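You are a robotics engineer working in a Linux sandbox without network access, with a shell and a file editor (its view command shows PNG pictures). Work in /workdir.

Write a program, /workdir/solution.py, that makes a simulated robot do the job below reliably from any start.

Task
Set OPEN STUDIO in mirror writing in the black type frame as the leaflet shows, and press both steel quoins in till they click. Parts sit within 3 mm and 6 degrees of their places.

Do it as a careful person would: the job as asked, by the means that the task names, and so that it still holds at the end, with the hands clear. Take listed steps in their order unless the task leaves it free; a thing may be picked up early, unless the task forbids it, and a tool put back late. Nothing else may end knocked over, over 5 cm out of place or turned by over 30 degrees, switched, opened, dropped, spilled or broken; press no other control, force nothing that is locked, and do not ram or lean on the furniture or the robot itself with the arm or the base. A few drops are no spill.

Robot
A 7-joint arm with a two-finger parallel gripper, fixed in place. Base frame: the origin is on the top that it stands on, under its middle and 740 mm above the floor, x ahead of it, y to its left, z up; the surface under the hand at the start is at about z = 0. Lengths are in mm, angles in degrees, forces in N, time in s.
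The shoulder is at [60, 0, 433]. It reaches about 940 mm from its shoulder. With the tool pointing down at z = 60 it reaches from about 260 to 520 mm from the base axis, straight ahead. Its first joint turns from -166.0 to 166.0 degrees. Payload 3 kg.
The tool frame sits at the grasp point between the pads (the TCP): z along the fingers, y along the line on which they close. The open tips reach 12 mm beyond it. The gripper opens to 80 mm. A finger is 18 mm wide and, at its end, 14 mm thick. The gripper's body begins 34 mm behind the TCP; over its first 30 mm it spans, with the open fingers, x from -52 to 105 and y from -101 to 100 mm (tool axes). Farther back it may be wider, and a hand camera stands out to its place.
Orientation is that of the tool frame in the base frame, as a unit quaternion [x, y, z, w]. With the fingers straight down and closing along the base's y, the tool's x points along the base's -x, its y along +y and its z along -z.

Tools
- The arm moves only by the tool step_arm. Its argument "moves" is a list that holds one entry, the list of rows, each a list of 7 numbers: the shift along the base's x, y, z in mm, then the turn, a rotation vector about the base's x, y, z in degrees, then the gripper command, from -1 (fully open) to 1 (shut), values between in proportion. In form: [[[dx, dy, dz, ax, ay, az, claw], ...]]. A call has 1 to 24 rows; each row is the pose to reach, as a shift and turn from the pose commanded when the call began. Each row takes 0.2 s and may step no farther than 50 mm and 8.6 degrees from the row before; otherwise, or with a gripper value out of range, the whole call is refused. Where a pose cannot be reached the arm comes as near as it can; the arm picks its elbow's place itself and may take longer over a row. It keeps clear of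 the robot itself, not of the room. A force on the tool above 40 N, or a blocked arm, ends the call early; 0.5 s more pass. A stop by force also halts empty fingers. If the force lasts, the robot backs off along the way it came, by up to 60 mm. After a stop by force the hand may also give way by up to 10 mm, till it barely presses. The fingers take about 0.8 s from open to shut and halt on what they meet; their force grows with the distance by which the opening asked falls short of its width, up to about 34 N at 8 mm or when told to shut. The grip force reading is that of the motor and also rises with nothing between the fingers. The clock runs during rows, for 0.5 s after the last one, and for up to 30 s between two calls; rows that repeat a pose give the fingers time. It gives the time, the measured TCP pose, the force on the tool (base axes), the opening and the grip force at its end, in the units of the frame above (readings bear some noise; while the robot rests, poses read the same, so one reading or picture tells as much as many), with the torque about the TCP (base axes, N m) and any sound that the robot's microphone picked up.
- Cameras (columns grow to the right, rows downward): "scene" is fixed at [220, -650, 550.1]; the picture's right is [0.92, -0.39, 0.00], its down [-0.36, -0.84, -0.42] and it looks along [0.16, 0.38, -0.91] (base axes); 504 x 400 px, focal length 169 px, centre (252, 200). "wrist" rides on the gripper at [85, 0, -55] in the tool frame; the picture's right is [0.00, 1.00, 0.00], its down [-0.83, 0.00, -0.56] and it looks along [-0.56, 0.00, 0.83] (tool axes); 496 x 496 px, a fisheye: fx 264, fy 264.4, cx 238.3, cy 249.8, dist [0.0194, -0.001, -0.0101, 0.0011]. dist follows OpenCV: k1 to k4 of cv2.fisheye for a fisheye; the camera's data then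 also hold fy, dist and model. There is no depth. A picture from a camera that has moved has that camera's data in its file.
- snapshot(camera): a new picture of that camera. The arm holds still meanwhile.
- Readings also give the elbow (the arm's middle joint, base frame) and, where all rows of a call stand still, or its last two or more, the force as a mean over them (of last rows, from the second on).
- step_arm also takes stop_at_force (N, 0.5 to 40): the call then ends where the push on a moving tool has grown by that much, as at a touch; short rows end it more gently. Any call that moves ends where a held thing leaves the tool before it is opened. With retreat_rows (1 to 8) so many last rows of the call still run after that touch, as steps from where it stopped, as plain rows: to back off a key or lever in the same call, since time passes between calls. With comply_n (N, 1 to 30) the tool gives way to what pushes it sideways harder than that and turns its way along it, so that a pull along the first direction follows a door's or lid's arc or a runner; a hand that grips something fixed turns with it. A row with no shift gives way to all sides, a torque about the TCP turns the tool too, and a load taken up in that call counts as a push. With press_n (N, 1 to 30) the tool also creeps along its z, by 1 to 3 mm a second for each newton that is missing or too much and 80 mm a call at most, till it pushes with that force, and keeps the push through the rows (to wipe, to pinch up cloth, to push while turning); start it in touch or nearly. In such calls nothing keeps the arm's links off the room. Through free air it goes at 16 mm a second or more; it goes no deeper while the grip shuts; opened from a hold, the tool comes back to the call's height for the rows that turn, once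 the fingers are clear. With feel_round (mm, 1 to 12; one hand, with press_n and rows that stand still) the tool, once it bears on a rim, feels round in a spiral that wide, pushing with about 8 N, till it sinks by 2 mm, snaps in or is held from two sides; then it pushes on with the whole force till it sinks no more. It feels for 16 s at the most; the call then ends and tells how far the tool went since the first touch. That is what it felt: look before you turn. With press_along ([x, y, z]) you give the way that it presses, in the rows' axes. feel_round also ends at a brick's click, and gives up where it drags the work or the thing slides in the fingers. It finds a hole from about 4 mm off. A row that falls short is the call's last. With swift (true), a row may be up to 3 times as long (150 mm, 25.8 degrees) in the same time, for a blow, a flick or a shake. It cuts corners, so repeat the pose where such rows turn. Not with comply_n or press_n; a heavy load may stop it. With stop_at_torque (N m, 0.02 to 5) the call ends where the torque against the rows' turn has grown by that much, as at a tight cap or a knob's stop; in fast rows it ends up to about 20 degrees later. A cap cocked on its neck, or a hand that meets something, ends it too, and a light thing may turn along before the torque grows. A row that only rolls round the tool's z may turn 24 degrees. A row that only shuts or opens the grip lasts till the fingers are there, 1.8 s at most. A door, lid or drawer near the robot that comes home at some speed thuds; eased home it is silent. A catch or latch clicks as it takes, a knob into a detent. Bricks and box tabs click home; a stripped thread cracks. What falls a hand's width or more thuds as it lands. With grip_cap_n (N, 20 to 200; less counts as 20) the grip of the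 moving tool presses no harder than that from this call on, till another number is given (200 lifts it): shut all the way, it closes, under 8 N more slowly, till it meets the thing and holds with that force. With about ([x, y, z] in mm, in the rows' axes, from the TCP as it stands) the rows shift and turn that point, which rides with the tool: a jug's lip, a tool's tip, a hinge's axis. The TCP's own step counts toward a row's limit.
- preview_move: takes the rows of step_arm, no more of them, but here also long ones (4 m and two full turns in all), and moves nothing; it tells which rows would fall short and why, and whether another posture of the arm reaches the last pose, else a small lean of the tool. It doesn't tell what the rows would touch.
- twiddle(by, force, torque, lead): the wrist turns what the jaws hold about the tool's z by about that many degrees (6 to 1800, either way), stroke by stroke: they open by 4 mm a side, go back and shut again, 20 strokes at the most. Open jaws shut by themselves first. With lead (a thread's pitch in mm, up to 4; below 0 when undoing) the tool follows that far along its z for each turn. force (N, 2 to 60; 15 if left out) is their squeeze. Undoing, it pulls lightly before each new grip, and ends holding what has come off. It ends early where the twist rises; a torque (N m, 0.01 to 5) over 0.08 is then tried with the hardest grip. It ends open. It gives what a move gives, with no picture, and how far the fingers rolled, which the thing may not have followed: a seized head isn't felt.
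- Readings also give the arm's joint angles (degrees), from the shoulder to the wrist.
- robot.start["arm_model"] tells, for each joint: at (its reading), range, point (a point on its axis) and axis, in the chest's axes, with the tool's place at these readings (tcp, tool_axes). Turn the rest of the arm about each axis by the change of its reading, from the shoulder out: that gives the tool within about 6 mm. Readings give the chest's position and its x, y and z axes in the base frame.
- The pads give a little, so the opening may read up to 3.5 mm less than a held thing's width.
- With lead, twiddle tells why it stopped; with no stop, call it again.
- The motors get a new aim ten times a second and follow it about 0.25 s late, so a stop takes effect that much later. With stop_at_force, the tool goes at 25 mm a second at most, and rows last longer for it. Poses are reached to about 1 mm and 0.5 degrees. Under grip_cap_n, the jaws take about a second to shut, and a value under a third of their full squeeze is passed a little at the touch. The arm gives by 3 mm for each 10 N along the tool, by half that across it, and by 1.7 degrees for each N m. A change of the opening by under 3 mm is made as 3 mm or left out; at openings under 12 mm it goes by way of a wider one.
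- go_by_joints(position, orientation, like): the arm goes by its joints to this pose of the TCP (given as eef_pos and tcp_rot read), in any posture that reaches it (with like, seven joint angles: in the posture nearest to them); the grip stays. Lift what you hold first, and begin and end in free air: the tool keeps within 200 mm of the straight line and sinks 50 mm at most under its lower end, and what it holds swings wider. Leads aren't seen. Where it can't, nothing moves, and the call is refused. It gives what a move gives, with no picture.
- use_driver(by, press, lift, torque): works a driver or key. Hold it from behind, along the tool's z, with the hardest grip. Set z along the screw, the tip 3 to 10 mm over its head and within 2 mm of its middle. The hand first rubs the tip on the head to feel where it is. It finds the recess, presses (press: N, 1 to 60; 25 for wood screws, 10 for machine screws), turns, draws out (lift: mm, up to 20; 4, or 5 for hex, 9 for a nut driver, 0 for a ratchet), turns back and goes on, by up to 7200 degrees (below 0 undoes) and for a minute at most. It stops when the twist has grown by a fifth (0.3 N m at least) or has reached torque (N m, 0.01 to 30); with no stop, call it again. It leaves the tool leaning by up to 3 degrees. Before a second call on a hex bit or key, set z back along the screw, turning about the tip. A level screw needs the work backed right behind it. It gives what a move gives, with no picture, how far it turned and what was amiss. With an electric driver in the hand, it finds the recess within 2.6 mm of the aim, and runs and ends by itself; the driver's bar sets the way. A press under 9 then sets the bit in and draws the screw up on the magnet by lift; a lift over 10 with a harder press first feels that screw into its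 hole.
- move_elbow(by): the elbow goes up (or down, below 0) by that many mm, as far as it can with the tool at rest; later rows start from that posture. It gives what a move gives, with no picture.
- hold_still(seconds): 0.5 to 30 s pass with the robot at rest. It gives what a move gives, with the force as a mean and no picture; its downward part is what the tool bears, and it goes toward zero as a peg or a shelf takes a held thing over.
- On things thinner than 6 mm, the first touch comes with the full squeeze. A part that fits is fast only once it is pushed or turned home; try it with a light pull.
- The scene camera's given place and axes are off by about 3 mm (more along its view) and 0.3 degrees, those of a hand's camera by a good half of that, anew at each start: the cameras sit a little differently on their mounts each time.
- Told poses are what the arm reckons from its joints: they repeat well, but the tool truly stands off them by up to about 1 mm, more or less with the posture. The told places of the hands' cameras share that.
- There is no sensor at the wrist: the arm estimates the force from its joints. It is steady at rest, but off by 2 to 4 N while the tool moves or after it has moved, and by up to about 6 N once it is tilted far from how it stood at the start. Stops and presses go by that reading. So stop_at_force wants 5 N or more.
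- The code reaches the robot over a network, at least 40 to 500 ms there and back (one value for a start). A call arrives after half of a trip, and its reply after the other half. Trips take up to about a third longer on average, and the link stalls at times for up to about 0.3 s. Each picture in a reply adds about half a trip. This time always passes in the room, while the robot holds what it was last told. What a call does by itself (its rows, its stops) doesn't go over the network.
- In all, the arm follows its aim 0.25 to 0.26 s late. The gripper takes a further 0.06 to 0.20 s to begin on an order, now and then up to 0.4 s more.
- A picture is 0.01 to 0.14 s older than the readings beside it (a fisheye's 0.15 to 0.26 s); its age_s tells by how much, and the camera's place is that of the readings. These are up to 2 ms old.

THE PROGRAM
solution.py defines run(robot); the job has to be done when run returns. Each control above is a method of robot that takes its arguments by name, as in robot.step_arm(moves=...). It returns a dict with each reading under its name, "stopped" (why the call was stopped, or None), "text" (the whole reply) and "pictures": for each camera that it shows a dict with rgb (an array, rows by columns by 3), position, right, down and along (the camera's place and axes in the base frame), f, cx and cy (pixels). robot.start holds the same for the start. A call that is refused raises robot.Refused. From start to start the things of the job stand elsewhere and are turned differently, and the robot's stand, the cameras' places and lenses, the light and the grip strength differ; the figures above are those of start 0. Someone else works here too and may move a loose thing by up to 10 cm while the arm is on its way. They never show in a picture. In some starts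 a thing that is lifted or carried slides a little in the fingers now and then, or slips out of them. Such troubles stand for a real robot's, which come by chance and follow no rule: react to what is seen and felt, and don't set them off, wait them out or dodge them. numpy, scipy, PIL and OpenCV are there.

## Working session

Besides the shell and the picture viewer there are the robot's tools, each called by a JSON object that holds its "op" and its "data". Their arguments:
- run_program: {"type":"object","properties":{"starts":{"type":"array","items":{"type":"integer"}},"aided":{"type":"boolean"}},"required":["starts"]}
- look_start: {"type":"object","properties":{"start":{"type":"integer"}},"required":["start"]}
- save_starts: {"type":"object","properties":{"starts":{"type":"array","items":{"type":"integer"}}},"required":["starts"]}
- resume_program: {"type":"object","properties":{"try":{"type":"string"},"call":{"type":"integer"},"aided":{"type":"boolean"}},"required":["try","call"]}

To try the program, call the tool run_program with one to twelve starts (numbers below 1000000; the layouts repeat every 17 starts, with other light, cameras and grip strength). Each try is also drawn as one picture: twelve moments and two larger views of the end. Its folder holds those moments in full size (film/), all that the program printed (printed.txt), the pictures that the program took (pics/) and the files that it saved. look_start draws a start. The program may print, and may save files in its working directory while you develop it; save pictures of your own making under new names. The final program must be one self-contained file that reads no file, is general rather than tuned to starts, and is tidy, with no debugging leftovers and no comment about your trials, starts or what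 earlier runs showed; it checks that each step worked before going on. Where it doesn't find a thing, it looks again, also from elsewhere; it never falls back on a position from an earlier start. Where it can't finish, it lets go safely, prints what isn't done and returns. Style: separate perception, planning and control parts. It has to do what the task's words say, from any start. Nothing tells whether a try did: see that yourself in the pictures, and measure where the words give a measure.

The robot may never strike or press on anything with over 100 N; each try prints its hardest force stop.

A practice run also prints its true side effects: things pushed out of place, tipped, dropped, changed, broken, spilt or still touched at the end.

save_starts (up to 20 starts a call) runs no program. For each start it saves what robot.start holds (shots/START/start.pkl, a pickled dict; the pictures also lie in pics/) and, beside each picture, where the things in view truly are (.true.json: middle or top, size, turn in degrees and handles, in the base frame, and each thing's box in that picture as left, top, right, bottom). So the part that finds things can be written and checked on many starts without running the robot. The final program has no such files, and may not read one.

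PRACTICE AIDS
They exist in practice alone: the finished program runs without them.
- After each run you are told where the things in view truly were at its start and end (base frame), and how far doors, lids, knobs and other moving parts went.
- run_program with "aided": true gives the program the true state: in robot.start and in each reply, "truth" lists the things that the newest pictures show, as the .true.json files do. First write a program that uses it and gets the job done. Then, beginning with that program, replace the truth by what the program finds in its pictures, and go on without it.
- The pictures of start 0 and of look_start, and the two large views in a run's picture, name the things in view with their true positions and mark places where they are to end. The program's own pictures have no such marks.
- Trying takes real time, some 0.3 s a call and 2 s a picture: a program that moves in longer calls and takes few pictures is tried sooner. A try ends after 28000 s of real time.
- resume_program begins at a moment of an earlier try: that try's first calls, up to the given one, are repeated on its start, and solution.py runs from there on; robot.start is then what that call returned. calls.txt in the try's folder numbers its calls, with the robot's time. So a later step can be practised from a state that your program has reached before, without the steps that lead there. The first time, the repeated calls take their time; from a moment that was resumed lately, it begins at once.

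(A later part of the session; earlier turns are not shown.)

```bash
cd /workdir && ls && ls dev src runs && wc -l src/*.py dev/*.py && cat src/a_geometry.py
```

```text
dev
pics
runs
shots
solution.py
src
start0
v
dev:
build.py
cal0.npy
cam.py
d1.py
d2.py
d3.py
d4.py
d5.py
d6.py
gl.pkl
glyphs.pkl
hooks.py
lib.py
m1.py
m2.py
m3.py
m4.py
m5.py
m6.py
m7.py
m8.py
m9.py
meas.py
mv.py
p1.py
t1.py
x1.py
x_collect.py

runs:
002_start1
003_start0
004_start0
005_start13
006_start13
007_start17
008_start18
008_start19
008_start20
008_start21
008_start25
008_start26
008_start28
008_start30
008_start31
009_start0

src:
a_geometry.py
b_perception.py
c_bench.py
d_planning.py
e_planning.py
f_control.py
g_job.py
   225 src/a_geometry.py
   514 src/b_perception.py
   119 src/c_bench.py
   113 src/d_planning.py
   193 src/e_planning.py
    80 src/f_control.py
   247 src/g_job.py
     5 dev/build.py
    36 dev/cam.py
     9 dev/d1.py
    42 dev/d2.py
    17 dev/d3.py
    34 dev/d4.py
    26 dev/d5.py
    14 dev/d6.py
    49 dev/hooks.py
    26 dev/lib.py
    14 dev/m1.py
    69 dev/m2.py
    44 dev/m3.py
    63 dev/m4.py
    19 dev/m5.py
     6 dev/m6.py
    37 dev/m7.py
    19 dev/m8.py
    22 dev/m9.py
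    32 dev/meas.py
    20 dev/mv.py
    37 dev/p1.py
    26 dev/t1.py
    17 dev/x1.py
    62 dev/x_collect.py
  2236 total
"""Set OPEN STUDIO in mirror writing in the type frame and lock it with two quoins.

Lengths are in mm, angles in degrees, poses are 4 x 4 matrices. A part's own axes stand on
the middle of its underside: x to the right of the upright letter, y to its head, z up.
The frame's axes lie the same way, with the quoin side at -y.
"""
from collections import Counter
from dataclasses import dataclass
from functools import cache
from itertools import islice, product

import cv2
import numpy as np
from scipy.spatial.transform import Rotation


# ======================================================================================
# Geometry
# ======================================================================================

def make_pose(position=(0, 0, 0), yaw=0.0):
    """An upright pose."""
    c, s = np.cos(np.radians(yaw)), np.sin(np.radians(yaw))
    pose = np.eye(4)
    pose[:2, :2] = [[c, -s], [s, c]]
    pose[:3, 3] = position
    return pose


def turned(rotvec, position=(0, 0, 0)):
    """The pose with this rotation vector and position."""
    pose = np.eye(4)
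    pose[:3, :3] = Rotation.from_rotvec(rotvec, degrees=True).as_matrix()
    pose[:3, 3] = position
    return pose


def inverse(pose):
    return np.linalg.inv(pose)


def apply(pose, points):
    return np.asarray(points, float) @ pose[:3, :3].T + pose[:3, 3]


def raised(pose, by):
    return make_pose((0, 0, by)) @ pose


def yaw_of(pose):
    return np.degrees(np.arctan2(pose[1, 0], pose[0, 0]))


def wrap(angle, period=360.0):
    return (angle + period / 2) % period - period / 2


def rotvec_of(matrix):
    return Rotation.from_matrix(matrix[..., :3, :3]).as_rotvec(degrees=True)


def distance(a, b):
    """The level distance between two poses."""
    return float(np.hypot(*(a[:2, 3] - b[:2, 3])))


def unit(vectors):
    return vectors / np.maximum(np.linalg.norm(vectors, axis=-1, keepdims=True), 1e-12)


class Boxes:
    """A set of oriented boxes."""

    def __init__(self, centre=(), axes=(), half=()):
        self.centre = np.reshape(centre, (-1, 3)).astype(float)
        self.axes = np.reshape(axes, (-1, 3, 3)).astype(float)
        self.half = np.reshape(half, (-1, 3)).astype(float)

    @classmethod
    def spanning(cls, *spans):
        """Boxes from (x0, x1, y0, y1, z0, z1) spans."""
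        spans = np.reshape(spans, (-1, 3, 2))
        return cls(spans.mean(2), [np.eye(3)] * len(spans), np.ptp(spans, axis=2) / 2)

    def __add__(self, other):
        return Boxes(np.vstack([self.centre, other.centre]),
                     np.vstack([self.axes, other.axes]), np.vstack([self.half, other.half]))

    def at(self, poses):
        """These boxes moved to one pose, or a copy of them at each of several poses."""
        poses = np.reshape(poses, (-1, 1, 4, 4))
        centre = (poses[..., :3, :3] @ self.centre[..., None])[..., 0] + poses[..., :3, 3]
        return Boxes(centre, poses[..., :3, :3] @ self.axes, np.tile(self.half, (len(poses), 1)))

    def grown(self, margin):
        return Boxes(self.centre, self.axes, self.half + margin)

    def overlaps(self, other):
        """For each box, whether it overlaps any of the other boxes (separating axes)."""
        spans = [np.einsum("nij,nj->ni", abs(b.axes), b.half) for b in (self, other)]
        offset = other.centre[None] - self.centre[:, None]
        i, j = np.nonzero((abs(offset) < spans[0][:, None] + spans[1][None]).all(2))
        a, b = self.axes[i].transpose(0, 2, 1), other.axes[j].transpose(0, 2, 1)
        tests = np.concatenate([a, b, np.cross(a[:, :, None], b[:, None]).reshape(-1, 9, 3)], 1)
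        extent = (abs(tests @ self.axes[i]) @ self.half[i, :, None]
                  + abs(tests @ other.axes[j]) @ other.half[j, :, None])
        apart = (abs(tests @ offset[i, j, :, None]) > extent + 1e-6).any((1, 2))
        hit = np.zeros(len(self.centre), bool)
        hit[i[~apart]] = True
        return hit

    def hide(self, eye, points):
        """For each point, whether a box lies between the eye and it."""
        hidden = np.zeros(len(points), bool)
        for centre, axes, half in zip(self.centre, self.axes, self.half):
            start, way = (eye - centre) @ axes, (points - eye) @ axes
            way[abs(way) < 1e-9] = 1e-9
            ends = (-half - start) / way, (half - start) / way
            enter, leave = np.minimum(*ends).max(1), np.maximum(*ends).min(1)
            hidden |= (enter < leave) & (enter < 1) & (leave > 0)
        return hidden


# ======================================================================================
# The things of the job
# ======================================================================================

BLOCK_DEPTH, BODY_HEIGHT, TYPE_HEIGHT = 42.0, 20.0, 23.0

# Width of each type block and the outline of its raised face (clockwise; holes the other way).
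TYPE = {
    "leaf": (22.5, ["0,18 2.5,16.7 5.2,13.4 7.5,8.6 8.6,3.6 8.7,0 8.6,-3.6 7.5,-8.6 5.2,-13.4 "
                    "2.5,-16.7 0,-18 -2.5,-16.7 -5.2,-13.4 -7.5,-8.6 -8.6,-3.6 -8.7,0 -8.6,3.6 "
                    "-7.5,8.6 -5.2,13.4 -2.5,16.7"]),
    "O": (32.0, ["0,19 4.6,18.6 8.8,17.5 12.2,15.2 14.2,11.7 14.5,7 14.5,-7 14.2,-11.7 "
                 "12.2,-15.2 8.8,-17.5 4.6,-18.6 0,-19 -4.6,-18.6 -8.8,-17.5 -12.2,-15.2 "
                 "-14.2,-11.7 -14.5,-7 -14.5,7 -14.2,11.7 -12.2,15.2 -8.8,17.5 -4.6,18.6",
                 "-2.2,11.3 -2.75,9 -2.75,-9 -2.2,-11.3 0,-12.1 2.2,-11.3 2.75,-9 2.75,9 "
                 "2.2,11.3 0,12.1"]),
    "P": (26.1, ["11.6,19 11.6,-19 2.2,-19 2.2,-4 -3,-4 -6.9,-3.1 -9.7,-0.8 -11.2,2.9 -11.6,8.1 "
                 "-11,12.8 -9.2,16.3 -6.3,18.2 -2.5,19",
                 "2.2,11.9 -0.2,11.9 -1.6,10.6 -1.7,7.7 -1.4,4.5 -0.1,3.2 2.2,3.1"]),
    "E": (21.0, ["-8.4,19 9,19 9,-19 -9,-19 -9,-11.5 0.1,-11.5 0.1,-2.9 -8.1,-2.9 -8.1,4.2 "
                 "0.1,4.2 0.1,11.5 -8.4,11.5"]),
    "N": (34.1, ["-15.5,19 -3.4,19 -3,2.5 2.5,19 15.5,19 15.5,-19 3.2,-19 3.1,-1.9 -3.2,-19 "
                 "-15.5,-19"]),
    "S": (27.5, ["-11.9,8 -11.4,12.2 -9.8,15.6 -6.7,17.8 -2.7,18.8 2,19 6.8,18 10.1,15.8 "
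                 "11.9,12.4 12.3,8.3 10.7,4.4 7.5,1.3 2.6,-2.1 -0.9,-5.1 -2.3,-7.8 -2.2,-10.5 "
                 "0,-12.1 2.2,-11.2 2.5,-7.9 2.4,-4.8 12.3,-4.8 12.3,-10.3 11,-14.5 8.3,-17.2 "
                 "4.2,-18.6 -1,-19 -5.7,-18.4 -9.4,-16.4 -11.5,-12.6 -12.3,-7.3 -11.6,-3.9 "
                 "-9.1,-0.3 -4.3,3.5 -0.2,6.4 2.3,9 2.5,11.2 0.3,12.2 -1.6,11 -2,8"]),
    "T": (24.0, ["-10.5,19 10.5,19 10.5,11.6 4.8,11.6 4.8,-19 -4.8,-19 -4.8,11.6 -10.5,11.6"]),
    "U": (29.0, ["-12.9,19 -2.6,19 -2.6,-9.3 -2.1,-11.3 0,-12.1 2.1,-11.3 2.6,-9.3 2.6,19 "
                 "12.9,19 12.9,-8.6 12.3,-12.7 10,-16.3 5.9,-18.4 0,-19 -5.9,-18.4 -10,-16.3 "
                 "-12.3,-12.7 -12.9,-8.6"]),
    "D": (30.5, ["13.7,19 13.7,-19 -3,-19 -7.7,-18.2 -11.4,-16.1 -13.5,-12.2 -13.7,-6.7 "
                 "-13.7,6.7 -13.5,12.2 -11.4,16.1 -7.7,18.2 -3,19",
                 "2.5,12.2 -0.8,12.1 -2.2,11.3 -2.5,9.1 -2.5,-9.1 -2.2,-11.3 -0.8,-12.1 "
                 "2.5,-12.2"]),
    "I": (14.0, ["-3.9,19 3.9,19 3.9,-19 -3.9,-19"]),
}
NARROW, WIDE, QUOIN = "narrow spacer", "wide spacer", "quoin"
SIZE = {kind: np.array([width, BLOCK_DEPTH, TYPE_HEIGHT]) for kind, (width, _) in TYPE.items()}
SIZE.update({NARROW: np.array([157.8, 11.6, 16]), WIDE: np.array([157.8, 15.7, 16]),
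             QUOIN: np.array([45.6, 23.7, 18])})
REVERSIBLE = {"leaf", "O", "I", NARROW, WIDE, QUOIN}   # the same after half a turn
NEARLY_REVERSIBLE = {"N": 0.1, "S": 0.05}               # and how little a picture tells then

# The leaflet's two lines, each from right to left, and the spacer that follows each.
LINES = [(["leaf", "O", "P", "E", "N", "leaf"], NARROW), (["S", "T", "U", "D", "I", "O"], WIDE)]
STOCK = Counter([kind for letters, spacer in LINES for kind in (*letters, spacer)] + [QUOIN] * 2)

FRAME_OUTER, FRAME_INNER = np.array([93.0, 81.7]), np.array([80.0, 68.75])   # half sizes
RAIL_TOP, BED = 17.0, 3.0
LABEL = (-30.3, 30.3, -80.1, -71.7)
QUOIN_X, QUOIN_CORE, RIB_END = 38.8, 3.1, -50.5
TRAY_HALF, TRAY_FLOOR, TRAY_RIM = np.array([125.0, 123.0]), 5.3, 12.0

# The leaflet stands on its lower edge, which is its x axis, and leans back along y.
LEAFLET_SLOPE, LEAFLET_HALF, LEAFLET_LENGTH = 60.0, 211.0, 308.0
LEAFLET_PRINTS = [[(-135.5, 93.2), (-57.5, 79.2), (-71.9, 16.6), (-151.1, 30.8)],
                  [(59.4, 85.5), (137.7, 85.5), (137.7, 17.0), (59.6, 17.0)]]

SHOULDER = np.array([60.0, 0.0, 433.0])
FINGER_TIP, FINGER_HALF, FINGER_THICKNESS, FULL_OPENING = 12.0, 9.0, 14.0, 80.0
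CAMERA_OFFSET = np.array([85.0, 0.0, -55.0])
PALM = Boxes.spanning((-20, 20, -102, 102, -135, -34), (-44, 44, -44, 44, -250, -85),
                      (-52, 0, -20, 20, -105, -39))
CAMERA_BODY = Boxes.spanning((66, 108, -17, 17, -100, -46), (20, 70, -10, 10, -120, -72))
STAND = Boxes.spanning((-195, 148, -131, 214, 70, 100), (-90, 135, -95, 95, 100, 500),
                       (-200, -120, 130, 210, 100, 1200), (-125, 125, -125, 125, 0, 70))


def finger_boxes(opening):
    """Both fingers in the tool's axes."""
    spans = []
    for side in (-1, 1):
        for half, inner, outer, back, front in ((FINGER_HALF, 0, FINGER_THICKNESS, -6, FINGER_TIP),
                                                (10, 5, 20, -14, -6), (10.5, 8, 27, -34, -14)):
            spans.append((-half, half, side * (opening / 2 + inner), side * (opening / 2 + outer),
                          back, front))
    return Boxes.spanning(*spans)


def solid(kind):
    """The box around a part, in its own axes."""
    x, y, z = SIZE[kind]
    return Boxes.spanning((-x / 2, x / 2, -y / 2, y / 2, 0, z))


def walls(outer, inner, floor, top):
    """The floor and the four walls of a flat case."""
    (a, b), (c, d) = outer, inner
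    return Boxes.spanning((-a, a, -b, b, 0, floor), (-a, -c, -b, b, 0, top), (c, a, -b, b, 0, top),
                          (-a, a, -b, -d, 0, top), (-a, a, d, b, 0, top))


FRAME_BODY = walls(FRAME_OUTER, FRAME_INNER, BED, RAIL_TOP)
TRAY_BODY = walls(TRAY_HALF, TRAY_HALF - 4, TRAY_FLOOR, TRAY_RIM)
LEAFLET_FACE = turned((LEAFLET_SLOPE, 0, 0))
TABLE = Boxes.spanning((-2000, 2000, -2000, 2000, -100, 0))
# The leaflet, and the strips beside it where odds and ends may lie.
BACKGROUND = (Boxes.spanning((-LEAFLET_HALF, LEAFLET_HALF, 0, LEAFLET_LENGTH, -20, 0)).at(LEAFLET_FACE)
              + Boxes.spanning((-700, -LEAFLET_HALF - 60, 40, 300, 0, 80),
                               (LEAFLET_HALF + 60, 700, 40, 300, 0, 80)))
```

```bash
cd /workdir && cat src/b_perception.py
```

```text
# ======================================================================================
# Perception: pictures, edge models and pose fitting
# ======================================================================================

class View:
    """A picture with its camera. `mount` corrects the told camera pose (shift, turn)."""

    def __init__(self, picture, mount=np.zeros(6), hand=Boxes()):
        self.picture, self.hand = picture, hand
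        self.rgb = picture["rgb"].astype(np.float32)
        told = np.eye(4)
        told[:3, :3] = np.column_stack([picture[k] for k in ("right", "down", "along")])
        told[:3, 3] = picture["position"]
        self.pose = told @ turned(mount[3:], mount[:3])
        self.eye = self.pose[:3, 3]
        self.fisheye = picture.get("model") == "fisheye"

    def project(self, points):
        x, y, z = np.moveaxis((points - self.eye) @ self.pose[:3, :3], -1, 0)
        lens = self.picture
        if self.fisheye:
            radius = np.hypot(x, y) + 1e-9
            angle = np.arctan2(radius, z)
            scale = angle * np.polyval([*lens["dist"][::-1], 1], angle ** 2) / radius
        else:
            scale = 1 / np.maximum(z, 1e-6)
        return np.stack([lens["cx"] + lens["f"] * x * scale,
                         lens["cy"] + lens.get("fy", lens["f"]) * y * scale], -1)

    def shows(self, points, hiders=Boxes()):
        """For each point, whether it lies in the picture and nothing hides it."""
        height, width = self.rgb.shape[:2]
        u, v = self.project(points).T
        inside = (u > 4) & (u < width - 5) & (v > 4) & (v < height - 5)
        if self.fisheye:
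            inside &= np.hypot(u - self.picture["cx"], v - self.picture["cy"]) < 0.55 * width
        inside[inside] = ~(self.hand + hiders).hide(self.eye, points[inside])
        return inside

    def colours(self, pixels):
        """The colours at an array of pixels (rows by columns by 2)."""
        pixels = np.clip(pixels, -10, 2000).astype(np.float32)
        return np.maximum(cv2.remap(self.rgb, pixels, None, cv2.INTER_CUBIC), 0)

    def from_above(self, centre, half, step, hiders=Boxes()):
        """A square of a level plane as seen from above (rows along y), and where it is seen."""
        line = np.arange(-round(half / step), round(half / step) + 1) * step
        x, y = np.meshgrid(centre[0] + line, centre[1] + line)
        points = np.dstack([x, y, np.full_like(x, centre[2])])
        seen = self.shows(points.reshape(-1, 3), hiders).reshape(x.shape)
        return self.colours(self.project(points)), seen, points


@dataclass
class Edges:
    """Points on edges, their direction, the outward way, and +1 where outside is lighter,
    -1 where it is darker, 0 where it may be either."""
    points: np.ndarray
    along: np.ndarray
    outward: np.ndarray
    polarity: np.ndarray

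    @classmethod
    def line(cls, start, end, outward, polarity=0, step=1.5):
        start, end = np.array(start, float), np.array(end, float)
        length = np.linalg.norm(end - start)
        trim = min(1.0, length / 4) if length > 6 else length / 4
        share = np.linspace(trim, length - trim, max(2, round(length / step))) / length
        n = len(share)
        return cls(start + share[:, None] * (end - start), np.tile(unit(end - start), (n, 1)),
                   np.tile(np.array(outward, float), (n, 1)), np.full(n, polarity))

    @classmethod
    def polygon(cls, corners, z, polarity=0, step=1.5):
        """The sides of a level polygon with clockwise corners."""
        corners = np.array(corners, float)
        return cls.join([cls.line((*a, z), (*b, z), unit(np.array([a[1] - b[1], b[0] - a[0], 0])),
                                  polarity, step)
                         for a, b in zip(corners, np.roll(corners, -1, 0))])

    @classmethod
    def rectangle(cls, span, z, polarity=0, step=1.5):
        x0, x1, y0, y1 = span
        return cls.polygon([(x0, y1), (x1, y1), (x1, y0), (x0, y0)], z, polarity, step)

    @classmethod
    def join(cls, sets):
        return cls(*[np.concatenate(field) for field in zip(*[vars(e).values() for e in sets])])

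    def where(self, keep):
        return Edges(*[field[keep] for field in vars(self).values()])

    def facing(self, eye):
        return np.sum(self.outward * (eye - self.points), 1) > 0

    def at(self, pose):
        turn = pose[:3, :3].T
        return Edges(apply(pose, self.points), self.along @ turn, self.outward @ turn,
                     self.polarity)


def box_edges(size, eye, creases):
    """The outline of a box as seen from the eye, and the creases between its faces if asked."""
    half, middle, axes = np.array(size) / 2, np.array([0, 0, size[2] / 2]), np.eye(3)
    lines = []
    for k, s, t in product(range(3), (-1, 1), (-1, 1)):
        a, b = s * axes[(k + 1) % 3], t * axes[(k + 2) % 3]
        centre = middle + (a + b) * half
        lit = [n @ unit(eye - centre) > 0.04 for n in (a, b)]
        if any(lit) and (creases or not all(lit)):
            lines.append(Edges.line(centre - axes[k] * half, centre + axes[k] * half,
                                    b if lit[0] else a, 0, size[k] / (40 if size[k] > 99 else 14)))
    return Edges.join(lines)


class Glyph:
    """The raised face of a type block."""
    SCALE, SPAN = 10, 60

    def __init__(self, width, outlines):
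        self.half = np.array([width, BLOCK_DEPTH]) / 2
        polygons = [np.array([p.split(",") for p in text.split()], float) for text in outlines]
        self.rim = Edges.join([Edges.polygon(p, TYPE_HEIGHT, 1, 1.2) for p in polygons])
        self.mask = np.zeros((self.SCALE * self.SPAN,) * 2, np.uint8)
        cv2.fillPoly(self.mask, [self.cells(p) for p in polygons], 1)

    def cells(self, points):
        cells = np.round((points[..., :2] + self.SPAN / 2) * self.SCALE)
        return np.clip(cells, 0, self.SCALE * self.SPAN - 1).astype(np.int32)

    def covers(self, points):
        cells = self.cells(points)
        return self.mask[cells[..., 1], cells[..., 0]] > 0

    def shades(self, points, eye):
        """Whether the line of sight through each point passes through the relief."""
        sight = (eye - points) / np.maximum(eye[2] - points[:, 2:], 1)
        return np.any([self.covers(points + sight * (z - points[:, 2:]))
                       for z in np.linspace(BODY_HEIGHT, TYPE_HEIGHT, 4)], 0)

    def edges(self, eye):
        """The border of the inked patch: the relief's foot on the near side, else its top."""
        rim = self.rim.at(np.eye(4))
        rim.points[rim.facing(eye), 2] = BODY_HEIGHT + 0.2
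        beside = rim.points + 0.7 * rim.outward
        behind = eye + (beside - eye) * (BODY_HEIGHT - eye[2]) / (beside[:, 2:] - eye[2])
        rim.polarity = np.where((abs(behind[:, :2]) < self.half).all(1), 1, 0)
        return rim.where(~self.shades(rim.points + rim.outward, eye))


GLYPHS = {kind: Glyph(*block) for kind, block in TYPE.items()}


def part_shape(kind, held=False):
    """A function that gives the edges of a part for an eye in the part's own axes."""
    x, y, z = SIZE[kind]

    def block(eye):
        glyph = GLYPHS[kind]
        if not held:
            return glyph.edges(eye)
        body = box_edges((x, y, BODY_HEIGHT), eye, creases=False)
        plain = ~glyph.shades(body.points - 1.5 * body.outward, eye)
        return Edges.join([glyph.edges(eye), body.where(plain)])

    def spacer(eye):
        return box_edges((x, y, z), eye, creases=True)

    def quoin(eye):
        core = [Edges.line((2 - x / 2, s * QUOIN_CORE, z), (x / 2 - 2, s * QUOIN_CORE, z), (0, s, 0), 1)
                for s in (-1, 1) if s * eye[1] > -25]
        top = Edges.rectangle((-x / 2, x / 2, -y / 2, y / 2), z - 0.3)
        return Edges.join([*core, top.where(abs(top.points[:, 1]) > 4)])

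    return block if kind in TYPE else quoin if kind == QUOIN else spacer


def frame_shape(eye):
    (a, b), (c, d) = FRAME_OUTER, FRAME_INNER
    outer = Edges.rectangle((-a, a, -b, b), RAIL_TOP, 1, 3)
    inner = Edges.rectangle((-c, c, -d, d), RAIL_TOP - 1.5, -1, 5)
    return Edges.join([outer.where(~outer.facing(eye)), inner.where(inner.facing(eye)),
                       Edges.rectangle(LABEL, RAIL_TOP, -1)])


def tray_shape(eye):
    a, b = TRAY_HALF
    rim = Edges.rectangle((-a, a, -b, b), TRAY_RIM, 1, 6)
    rim.points[rim.facing(eye), 2] = 0
    return rim


def leaflet_shape(eye):
    return Edges.join([Edges.polygon(p, 0, 1, 3) for p in LEAFLET_PRINTS]).at(LEAFLET_FACE)


def edge_axes(view, edges):
    """The pixels of edge points, and the ways along and out across them in the picture."""
    pixels = view.project(edges.points)
    along = unit(view.project(edges.points + 0.1 * edges.along) - pixels)
    normal = along[:, ::-1] * (-1, 1)
    outward = view.project(edges.points + 0.1 * edges.outward) - pixels
    return pixels, along, normal * np.where(np.sum(normal * outward, 1) < 0, -1, 1)[:, None]


def edge_contrast(change, polarity):
    """How strong an edge is, from the change of colour across it."""
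    return np.where(polarity == 0, np.sqrt(np.mean(change ** 2, -1)), polarity * change.mean(-1))


def find_edges(view, edges, reach):
    """Search across each edge, `reach` pixels either way. Gives the normals in the picture,
    how far along them the edges were found, and their contrast (0 where there is none)."""
    pixels, along, normal = edge_axes(view, edges)
    steps = np.arange(-round(2 * reach) - 3, round(2 * reach) + 4) / 2
    across = pixels[:, None] + steps[:, None] * normal[:, None]
    profile = np.mean([view.colours(across + k * along[:, None]) for k in (-1, 0, 1)], 0)
    score, steps = edge_contrast(profile[:, 4:] - profile[:, :-4], edges.polarity[:, None]), steps[2:-2]
    before, middle, after = score[:, :-2], score[:, 1:-1], score[:, 2:]
    peaks = np.where((middle >= before) & (middle >= after), np.maximum(middle, 0), 0)
    best = np.argmax(np.sqrt(peaks) * (1 - 0.4 * (steps[1:-1] / reach) ** 2), 1)
    a, b, c, peak = (field[np.arange(len(best)), best] for field in (before, middle, after, peaks))
    offset = steps[best + 1] + np.clip(0.25 * (a - c) / np.minimum(a - 2 * b + c, -1e-6), -0.5, 0.5)
    return normal, offset, peak


@dataclass
class Evidence:
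    """Edge offsets in pixels, their weights, and their slopes by a shift and a turn of the
    thing and of the camera, each in its own axes."""
    offset: np.ndarray
    weight: np.ndarray
    by_pose: np.ndarray
    by_camera: np.ndarray
    seen: float


def edges_in_view(view, shape, pose, hiders):
    """The edges of a shape that the camera sees, and which share of them that is."""
    edges = shape(apply(inverse(pose), view.eye)).at(pose)
    shown = view.shows(edges.points, hiders)
    return edges.where(shown), shown.mean() if shown.sum() >= 8 else 0.0


def gather_evidence(view, shape, pose, hiders, reach):
    placed, seen = edges_in_view(view, shape, pose, hiders)
    if not seen:
        return None
    normal, offset, contrast = find_edges(view, placed, reach)
    pixels = view.project(placed.points)
    slope = np.column_stack([np.sum(normal * (view.project(placed.points + 0.1 * axis) - pixels), 1)
                             for axis in np.eye(3)]) / 0.1

    def slopes(frame):
        local = slope @ frame[:3, :3]
        return np.hstack([local, np.radians(np.cross(apply(inverse(frame), placed.points), local))])

    return Evidence(offset, np.clip((contrast - 6) / 20, 0, 1), slopes(pose), -slopes(view.pose),
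                    seen)


def robust_step(slopes, offset, weight, pull, sigma, scale):
    """The least squares step on the offsets, with outliers weighed down and with a prior
    that asks for the step `pull`, give or take `sigma`."""
    step = np.zeros(slopes.shape[1])
    for widen in (3, 2, 1, 1, 1):
        trust = weight / (1 + ((offset - slopes @ step) / (scale * widen)) ** 2) ** 2
        weighted = slopes.T * trust
        step = np.linalg.solve(weighted @ slopes + np.diag(sigma ** -2.0),
                               weighted @ offset + pull / sigma ** 2)
    return step


# How far a pose may be from its first guess, by its own x, y, z and the turns about them.
RESTING = np.array([5, 5, 0.3, 0.03, 0.03, 8])
ON_TABLE = np.array([10, 10, 0.05, 0.01, 0.01, 5])


@dataclass
class Fit:
    pose: np.ndarray
    support: float   # how well the picture bears out the edges in view, both ways, from 0 to 1
    seen: float      # the share of the edges that is in view


def fit_pose(view, shape, guess, sigma=RESTING, hiders=Boxes(), reaches=(6, 4, 2.5, 1.5, 1.5)):
    """Move a shape from a first guess until its edges lie on the picture's."""
    pose = guess
    for reach in reaches:
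        found = gather_evidence(view, shape, pose, hiders, reach)
        if found is None:
            return Fit(guess, 0.0, 0.0)
        back = inverse(pose) @ guess
        pull = np.r_[back[:3, 3], rotvec_of(back)]
        step = robust_step(found.by_pose, found.offset, found.weight, pull, sigma, 0.5 * reach)
        pose = pose @ turned(step[3:], step[:3])
    agrees = (abs(found.offset - found.by_pose @ step) < 0.9) * np.minimum(1, 3 * found.weight)
    telling = unit(found.by_pose[:, :2]) ** 2
    along_x, along_y = agrees @ telling / np.maximum(telling.sum(0), 1)
    return Fit(pose, float(np.sqrt(along_x * along_y)), found.seen)


def best_shift(view, shape, guess, hiders, span):
    """The guess, shifted by up to `span` (along its x, y, z) to where the edges are strongest."""
    edges, seen = edges_in_view(view, shape, guess, hiders)
    if not seen:
        return guess
    shifts = np.array(list(product(*[np.arange(-s, s + 0.1) for s in span])))
    pixels = view.project(edges.points + (shifts @ guess[:3, :3].T)[:, None])
    normal = 1.2 * edge_axes(view, edges)[2]
    change = view.colours(pixels + normal) - view.colours(pixels - normal)
    score = np.tanh(edge_contrast(change, edges.polarity) / 35).mean(1)
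    return guess @ make_pose(shifts[np.argmax(score)])


def fit_part(view, kind, guess, hiders=Boxes(), span=(4, 4, 0)):
    """The pose of a resting part near a guess."""
    shape = part_shape(kind)
    return fit_pose(view, shape, best_shift(view, shape, guess, hiders, span), RESTING, hiders,
                    (4, 2.5, 1.5, 1.5))


def fit_held(view, kind, guess, closing):
    """The pose of a part that is held across its axis `closing`. It may have slid between the
    pads or turned about that axis."""
    shape, across = part_shape(kind, held=True), np.arange(3) == closing
    firm = fit_pose(view, shape, guess, np.r_[0.4, 0.4, 0.2, 0.2, 0.2, 0.2], reaches=(3, 2, 1.5))
    sigma = np.r_[np.where(across, 0.4, 4), np.where(across, 8, 0.3)]
    starts = [best_shift(view, shape, guess @ turned(across * tilt), Boxes(), np.where(across, 0, 9))
              for tilt in ((0,) if firm.support > 0.8 else (0, -7, 7, -15, 15))]
    slid = max((fit_pose(view, shape, start, sigma, reaches=(5, 3, 2, 1.5, 1.5)) for start in starts),
               key=lambda fit: fit.support)
    return slid if slid.support > firm.support + 0.1 else firm


def calibrate_mount(views, frame):
    """The hand camera's error on its mount, from views of the frame from several sides.
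    Gives that correction, the frame's pose and the least support among the views."""
    mount = np.zeros(6)
    sigma = np.array([10, 10, 0.05, 0.01, 0.01, 5, 3, 3, 3, 0.25, 0.25, 0.25])
    for reach in (8, 5, 3, 2, 1.5, 1.5):
        found = [gather_evidence(View(v.picture, mount, v.hand), frame_shape, frame, Boxes(), reach)
                 for v in views]
        if any(f is None for f in found):
            return mount, frame, 0.0
        pull = np.r_[0, 0, -frame[2, 3], 0, 0, 0, -mount]
        step = robust_step(np.vstack([np.hstack([f.by_pose, f.by_camera]) for f in found]),
                           np.concatenate([f.offset for f in found]),
                           np.concatenate([f.weight for f in found]), pull, sigma, 0.5 * reach)
        frame = frame @ make_pose(step[:3], step[5])
        mount = mount + step[6:]
    return mount, frame, min(np.mean((abs(f.offset) < 0.8) & (f.weight > 0.2)) for f in found)


# ======================================================================================
# Perception: finding things without a first guess
# ======================================================================================

def tones(rgb):
    """Logarithmic lightness, redness and yellowness."""
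    red, green, blue = np.moveaxis(np.log(rgb + 4), -1, 0)
    return green, red - green, green - blue


def ramp(values, low, high):
    return np.clip((values - low) / (high - low), 0, 1)


def stencil(paint, half, step, yaw):
    """A square template: `paint` gives its values from points in the turned thing's axes."""
    line = np.arange(-round(half / step), round(half / step) + 1) * step
    x, y = np.meshgrid(line, line)
    return paint(np.dstack([x, y]) @ make_pose(yaw=yaw)[:2, :2]).astype(np.float32)


def band(points, half, inner, outer):
    """Even weights, adding up to 1, on a band between two offsets of a rectangle."""
    beyond = (abs(points) - half).max(-1)
    inside = (beyond > inner) & (beyond <= outer)
    return inside / inside.sum()


def best_matches(image, points, paint, half, yaws, count, apart):
    """The poses, with their scores, at which a turned template answers most to an image."""
    step = points[0, 1, 0] - points[0, 0, 0]
    answers = np.array([cv2.filter2D(image.astype(np.float32), -1, stencil(paint, half, step, yaw),
                                     borderType=cv2.BORDER_CONSTANT) for yaw in yaws])
    score, matches = answers.max(0), []
    for _ in range(count):
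        cell = np.unravel_index(np.argmax(score), score.shape)
        yaw = yaws[np.argmax(answers[:, cell[0], cell[1]])]
        matches.append((make_pose((*points[cell][:2], 0), yaw), float(score[cell])))
        score[np.linalg.norm(points - points[cell], axis=2) < apart] = -np.inf
    return matches


def find_trays(view):
    """The two red-brown trays, left and right as seen from the robot, or None."""
    rgb, seen, points = view.from_above((*SHOULDER[:2], TRAY_RIM), 1050, 6)
    _, red, yellow = tones(cv2.GaussianBlur(rgb, (0, 0), 1))
    wood = np.where(seen, ramp(red, 0.14, 0.27) * (yellow < 0.6), 0.3)
    half = TRAY_HALF.mean()
    matches = best_matches(wood, points, lambda p: band(p, half, -half, 0) - band(p, half, 0, 28),
                           225, np.arange(0, 90, 5), 5, 200)
    pairs = []
    for (left, a), (right, b) in product(matches, matches):
        line = right[:2, 3] - left[:2, 3]
        yaw = np.degrees(np.arctan2(line[1], line[0]))
        turns = [wrap(yaw_of(tray) - yaw, 90) for tray in (left, right)]
        robot = apply(inverse(make_pose(left[:3, 3], yaw)), SHOULDER)
        if 440 < np.hypot(*line) < 660 and robot[1] < 0 and max(map(abs, turns)) < 20:
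            pairs.append((min(a, b), [make_pose(tray[:3, 3], yaw + turn)
                                      for tray, turn in zip((left, right), turns)]))
    score, trays = max(pairs, key=lambda pair: pair[0], default=(0, None))
    return trays if score > 0.3 else None


def between(trays):
    """The pose midway between the trays, with x to the right one."""
    left, right = (tray[:3, 3] for tray in trays)
    return make_pose((left + right) / 2, np.degrees(np.arctan2(*(right - left)[1::-1])))


def find_leaflet(view, trays):
    """The leaflet behind the trays, by the two dark prints at its foot."""
    edges = leaflet_shape(None)
    sides = np.array([edges.points + k * edges.outward for k in (3, -3)])
    guesses = np.array([between(trays) @ make_pose((x, y, 0), yaw) for x, y, yaw in
                        product(range(-72, 61, 4), range(120, 181, 4), range(-6, 7, 2))])
    points = (np.einsum("gij,spj->gspi", guesses[:, :3, :3], sides)
              + guesses[:, None, None, :3, 3])
    light = tones(view.colours(view.project(points).reshape(len(guesses), -1, 2)))[0]
    outside, inside = np.moveaxis(light.reshape(len(guesses), 2, -1), 1, 0)
    best = guesses[np.argmax(np.clip(outside - inside, -1, 1).mean(1))]
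    return fit_pose(view, leaflet_shape, best, ON_TABLE)


def find_frame(view, around, hiders=Boxes()):
    """The black frame, the right way round by its label."""
    rgb, seen, points = view.from_above((*around[:2], RAIL_TOP), 330, 3)
    light, red, _ = tones(rgb)
    dark = ramp(np.percentile(light[seen], 70) - light, 0.1, 0.7) * ramp(red, 0.45, 0.2)
    matches = best_matches(np.where(seen, dark, 0.3), points,
                           lambda p: band(p, FRAME_OUTER, -13, 0) - band(p, FRAME_OUTER, 3, 15),
                           145, np.arange(0, 180, 3), 1, 0)
    guesses = [matches[0][0] @ make_pose(yaw=yaw) for yaw in (0, 180)]
    fits = [fit_pose(view, frame_shape, guess, ON_TABLE, hiders) for guess in guesses]
    x0, x1, y0, y1 = LABEL
    label = np.array([[(x, (y0 + y1) / 2 + y, RAIL_TOP) for x in np.linspace(x0 + 2, x1 - 2, 15)]
                      for y in (-2, 2)])
    return max(fits, key=lambda f: f.support + np.mean(
        tones(view.colours(view.project(apply(f.pose, label))))[0]))


def darkness(kind, points):
    """Where the top of a type block or a quoin is dark."""
    return GLYPHS[kind].covers(points) if kind in TYPE else abs(points[..., 1]) < QUOIN_CORE


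def top_pattern(kind):
    """Template weights for the top of a part: positive where it is light."""
    half = SIZE[kind][:2] / 2

    def paint(points):
        if kind in (NARROW, WIDE):
            return band(points, half, -8, 0) - band(points, half, 1, 8)
        inside = (abs(points) < half).all(-1)
        dark = darkness(kind, points) & inside
        return (inside & ~dark) / np.sum(inside & ~dark) - dark / dark.sum()

    return paint


def likeness(view, kind, pose, hiders):
    """How well the top of a supposed part shows the colours of its kind, from 0 to 1."""
    x, y, z = SIZE[kind]
    grid = np.array(list(product(np.arange(0.8 - x / 2, x / 2 - 0.5),
                                 np.arange(0.8 - y / 2, y / 2 - 0.5), [min(z, BODY_HEIGHT)])))
    grid = grid[view.shows(apply(pose, grid), hiders)]
    if len(grid) < 100:
        return 0.0
    light, red, yellow = tones(view.colours(view.project(apply(pose, grid))[None])[0])
    warmth = red + yellow
    if kind in (NARROW, WIDE):
        return float(np.median(warmth) > 0.3 and (np.median(red - yellow) > 0.12) == (kind == NARROW))
    dark = (darkness(kind, grid) if kind == QUOIN else
            GLYPHS[kind].shades(grid, apply(inverse(pose), view.eye)))
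    if dark.all() or not dark.any() or (np.median(warmth[~dark]) < 0.22) != (kind == QUOIN):
        return 0.0
    if kind in TYPE and (np.median(red[dark]) < -0.12) != (kind == "leaf"):
        return 0.0
    return max(0.0, np.corrcoef(light + (warmth if kind in TYPE else 0), ~dark)[0, 1])


def guess_parts(view, kinds, hiders):
    """Rough poses, as kind and pose of the top, for parts around the point under the camera."""
    height = TYPE_HEIGHT + 2
    rgb, seen, points = view.from_above((*view.eye[:2], height), min(1.4 * view.eye[2], 230), 1.5,
                                        hiders)
    light, red, yellow = tones(rgb)
    contrast = np.tanh((light + red - cv2.GaussianBlur(light + red, (0, 0), 4)) / 0.15)
    warmth = cv2.GaussianBlur(red + yellow, (0, 0), 1)
    inked = np.where(contrast > 0, contrast, contrast * ramp(warmth, 0.7, 0.35))
    features = {NARROW: [red - yellow], WIDE: [contrast, red + yellow],
                QUOIN: [np.where(contrast > 0, contrast * (2 * ramp(warmth, 0.5, 0.2) - 1), inked)]}
    for kind in kinds:
        half = np.hypot(*SIZE[kind][:2]) / 2 + (8 if kind in (NARROW, WIDE) else 0)
        yaws = np.arange(0, 180 if kind in REVERSIBLE else 360, min(7.5, 220 / half))
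        for image in features.get(kind, [inked]):
            image = np.where(seen, image, np.median(image[seen]))
            for pose, _ in best_matches(image, points, top_pattern(kind), half, yaws, 4, 14):
                yield kind, raised(pose, height)
```

```bash
cd /workdir && cat src/c_bench.py src/d_planning.py
```

```text
# ======================================================================================
# Perception: what is known about the bench
# ======================================================================================

@dataclass(eq=False)
class Part:
    kind: str
    pose: np.ndarray
    quality: float = 1.0

    def body(self):
        return solid(self.kind).at(self.pose)


class Bench:
    """Where the trays, the leaflet, the frame and the loose parts were last seen."""

    def __init__(self, trays, leaflet, frame):
        self.trays, self.leaflet, self.frame = trays, leaflet, frame
        self.parts, self.last_seen = [], {}

    def in_frame(self, point):
        return (abs(apply(inverse(self.frame), point)[:2]) < FRAME_INNER).all()

    def floor(self, point):
        """The height of the surface under a point."""
        if self.in_frame(point):
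            return BED
        on_tray = any((abs(apply(inverse(t), point)[:2]) < TRAY_HALF).all() for t in self.trays)
        return TRAY_FLOOR if on_tray else 0.0

    def bodies(self, without=None):
        return sum((part.body() for part in self.parts if part is not without), Boxes())

    def furniture(self):
        return STAND + BACKGROUND.at(self.leaflet)

    def obstacles(self, without=None):
        return (STAND.grown(4) + BACKGROUND.at(self.leaflet) + TABLE + TRAY_BODY.at(self.trays)
                + FRAME_BODY.at(self.frame) + self.bodies(without))

    def missing(self):
        return list(STOCK - Counter(part.kind for part in self.parts))

    def move_frame(self, pose):
        """Take a new pose of the frame; what lies in it goes along."""
        for part in self.parts:
            if self.in_frame(part.pose[:3, 3]):
                part.pose = pose @ inverse(self.frame) @ part.pose
        self.frame = pose

    def track_frame(self, view):
        """Refit the frame in a close view. Gives whether it was there."""
        hiders = self.furniture() + self.bodies()
        fit = fit_pose(view, frame_shape, self.frame, ON_TABLE, hiders)
        if fit.support > 0.5:
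            self.move_frame(fit.pose)
        return fit.support > 0.5

    def judge(self, view, kind, guess, hiders, span):
        """A part fitted near a guess, and which share of it is in view."""
        fit = fit_part(view, kind, guess, hiders, span)
        return Part(kind, fit.pose, fit.support * likeness(view, kind, fit.pose, hiders)), fit.seen

    def review(self, view):
        """Refit the parts that are close and well in view; look for those that are gone.
        Gives the parts that were where they had been."""
        confirmed, lost = [], []
        fixed = self.furniture() + FRAME_BODY.at(self.frame).grown(-1)
        for part in self.parts:
            if np.hypot(*(part.pose[:2, 3] - view.eye[:2])) > 1.3 * (view.eye[2] - TYPE_HEIGHT):
                continue
            hiders = fixed + self.bodies(without=part).grown(-1.5)
            if edges_in_view(view, part_shape(part.kind), part.pose, hiders)[1] < 0.6:
                continue
            found, _ = self.judge(view, part.kind, part.pose, hiders, search_span(part.kind))
            if found.quality < 0.35:
                lost.append(part)
            else:
                part.pose, part.quality = found.pose, max(found.quality, part.quality)
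                confirmed.append(part)
        for part in lost:
            self.forget(part)
        if lost:
            self.discover(view, self.missing())
        return confirmed

    def forget(self, part):
        self.parts.remove(part)
        self.last_seen[part.kind] = part.pose

    def discover(self, view, kinds):
        """Look for parts of these kinds all over a view; better finds replace worse ones."""
        finds, hiders = [], self.furniture()
        for kind, top in guess_parts(view, kinds, hiders):
            point = top[:3, 3]
            for _ in range(2):
                floor = self.floor(point)
                point = view.eye + (top[:3, 3] - view.eye) * (
                    (floor + min(SIZE[kind][2], 21.5) - view.eye[2]) / (top[2, 3] - view.eye[2]))
            for flip in (0, 180) if kind in NEARLY_REVERSIBLE else (0,):
                guess = make_pose((*point[:2], floor), yaw_of(top) + flip)
                part, seen = self.judge(view, kind, guess, hiders, search_span(kind))
                if kind in NEARLY_REVERSIBLE:   # in doubt, it lies the way it did, or the tray does
                    turn = yaw_of(part.pose) - yaw_of(self.last_seen.get(kind, self.trays[0]))
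                    part.quality += NEARLY_REVERSIBLE[kind] * (abs(wrap(turn)) < 90)
                if part.quality > 0.55 and seen > 0.8:
                    finds.append(part)
        known, self.parts = self.parts, []
        for part in sorted(known + finds, key=lambda part: -part.quality):
            core = part.body().grown(-2.5)
            if part.kind in self.missing() and not core.overlaps(self.bodies()).any():
                self.parts.append(part)


def search_span(kind):
    return (24, 7, 0) if kind in (NARROW, WIDE) else (4, 4, 0)


# ======================================================================================
# Planning: reach and routes
# ======================================================================================

WRIST_BACK, WRIST_OFFSET = 207.0, 88.0   # from the TCP back to the wrist, and sideways to its joint
ARM_SPAN = (208.0, 708.0)                # from the shoulder to that joint
TWIST_MIDDLE, TWIST_RANGE = -45.0, 170.0   # the last joint, helped by the elbow near its ends


def tool_pose(position, heading=0.0, lean=0.0):
    """Fingers down. At heading 0 they close along y, with the camera at -x; a lean turns the
    hand about the line of closing, camera side down."""
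    return make_pose(position, heading) @ turned((0, -lean, 0)) @ np.diag([-1.0, 1, -1, 1])


def wrist_of(poses):
    return poses[..., :3, 3] - WRIST_BACK * poses[..., :3, 2] - SHOULDER


def bearing_of(poses):
    wrist = wrist_of(poses)
    return np.degrees(np.arctan2(wrist[..., 1], wrist[..., 0]))


def twist_of(poses):
    """About how far the last joint stands from the middle of its range."""
    heading = np.degrees(np.arctan2(-poses[..., 0, 1], poses[..., 1, 1]))
    return wrap(bearing_of(poses) - heading - TWIST_MIDDLE)


def in_reach(poses):
    wrist, along = wrist_of(poses), poses[..., :3, 2]
    outward = wrist * (1, 1, 0)
    outward = unit(outward - along * np.sum(outward * along, -1, keepdims=True))
    span = np.linalg.norm(wrist - WRIST_OFFSET * outward, axis=-1)
    return (span > ARM_SPAN[0]) & (span < ARM_SPAN[1]) & (abs(twist_of(poses)) < TWIST_RANGE)


def strain(pose):
    """A cost for a last joint that is near an end of its range."""
    return 10 * max(0.0, abs(twist_of(pose)) - 145)


def effort(start, end):
    """A cost for going from one pose to another."""
    return (np.linalg.norm(end[:3, 3] - start[:3, 3]) + abs(twist_of(end) - twist_of(start))
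            + strain(end))


def glide(start, end, step, turn=7.5):
    """Evenly spaced poses on the straight way to `end`, turning within the last joint's range."""
    swing = wrap(bearing_of(end) - bearing_of(start)) - (twist_of(end) - twist_of(start))
    tip = rotvec_of(inverse(make_pose(yaw=swing) @ start) @ end)
    shift = end[:3, 3] - start[:3, 3]
    count = int(max(np.linalg.norm(shift) / step, (abs(swing) + np.linalg.norm(tip)) / turn)) + 1
    shares = np.arange(1, count + 1)[:, None] / count
    poses = np.tile(np.eye(4), (count, 1, 1))
    poses[:, :3, 3] = start[:3, 3] + shares * shift
    poses[:, :3, :3] = (Rotation.from_rotvec(shares * (0, 0, swing), degrees=True).as_matrix()
                        @ start[:3, :3]
                        @ Rotation.from_rotvec(shares * tip, degrees=True).as_matrix())
    return poses


def hand_boxes(opening, margin, finger_margin=None):
    fingers = finger_boxes(opening).grown(margin if finger_margin is None else finger_margin)
    return (PALM + CAMERA_BODY).grown(margin) + fingers


def clear(poses, body, obstacles):
    """Whether the arm reaches all these poses with `body` (in the tool's axes) touching nothing."""
    poses = np.reshape(poses, (-1, 4, 4))
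    return in_reach(poses).all() and not body.at(poses).overlaps(obstacles).any()


def routes(start, end, opening, load, obstacles):
    """Free routes as lists of corners, the best first: straight if that will do, else stepping
    aside or up at either end. The long leg keeps a wider berth than those steps."""
    close, wide = hand_boxes(opening, 1.5, 0) + load, hand_boxes(opening, 8, 4) + load.grown(3)

    def free(a, b, body):
        return clear(glide(a, b, 10, 5), body, obstacles)

    if free(start, end, close if effort(start, end) < 25 else wide):
        yield [end]
    asides = [np.zeros(2)] + [reach * make_pose(yaw=yaw)[:2, 0]
                              for reach in (30, 80, 160) for yaw in range(0, 360, 45)]
    for climb in (0, 25, 80, 160):
        level = max(start[2, 3], end[2, 3]) + climb
        firsts, lasts = ([step for step in (make_pose((*aside, level - pose[2, 3])) @ pose
                                            for aside in asides)
                          if clear(step, wide, obstacles) and free(pose, step, close)]
                         for pose in (start, end))
        pairs = sorted(product(firsts, lasts), key=lambda pair: distance(start, pair[0])
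                       + distance(*pair) + distance(pair[1], end))
        for first, last in pairs:
            if free(first, last, wide):
                yield [first, last, end]
                break


def viewpoints(point, height, current):
    """Tool poses from which the hand camera looks down on a point, the best first."""
    poses = [tool_pose((point[0] + x, point[1] + y, height), heading)
             for x, y, heading in product(*[(0, -60, 60, -130, 130)] * 2, range(0, 360, 30))]

    def cost(pose):
        middle = apply(pose, CAMERA_OFFSET - (0.3 * height, 0, 0))
        return 3 * np.hypot(*(middle - point)[:2]) + effort(current, pose) / 2

    return sorted((pose for pose in poses if in_reach(pose)), key=cost)
```

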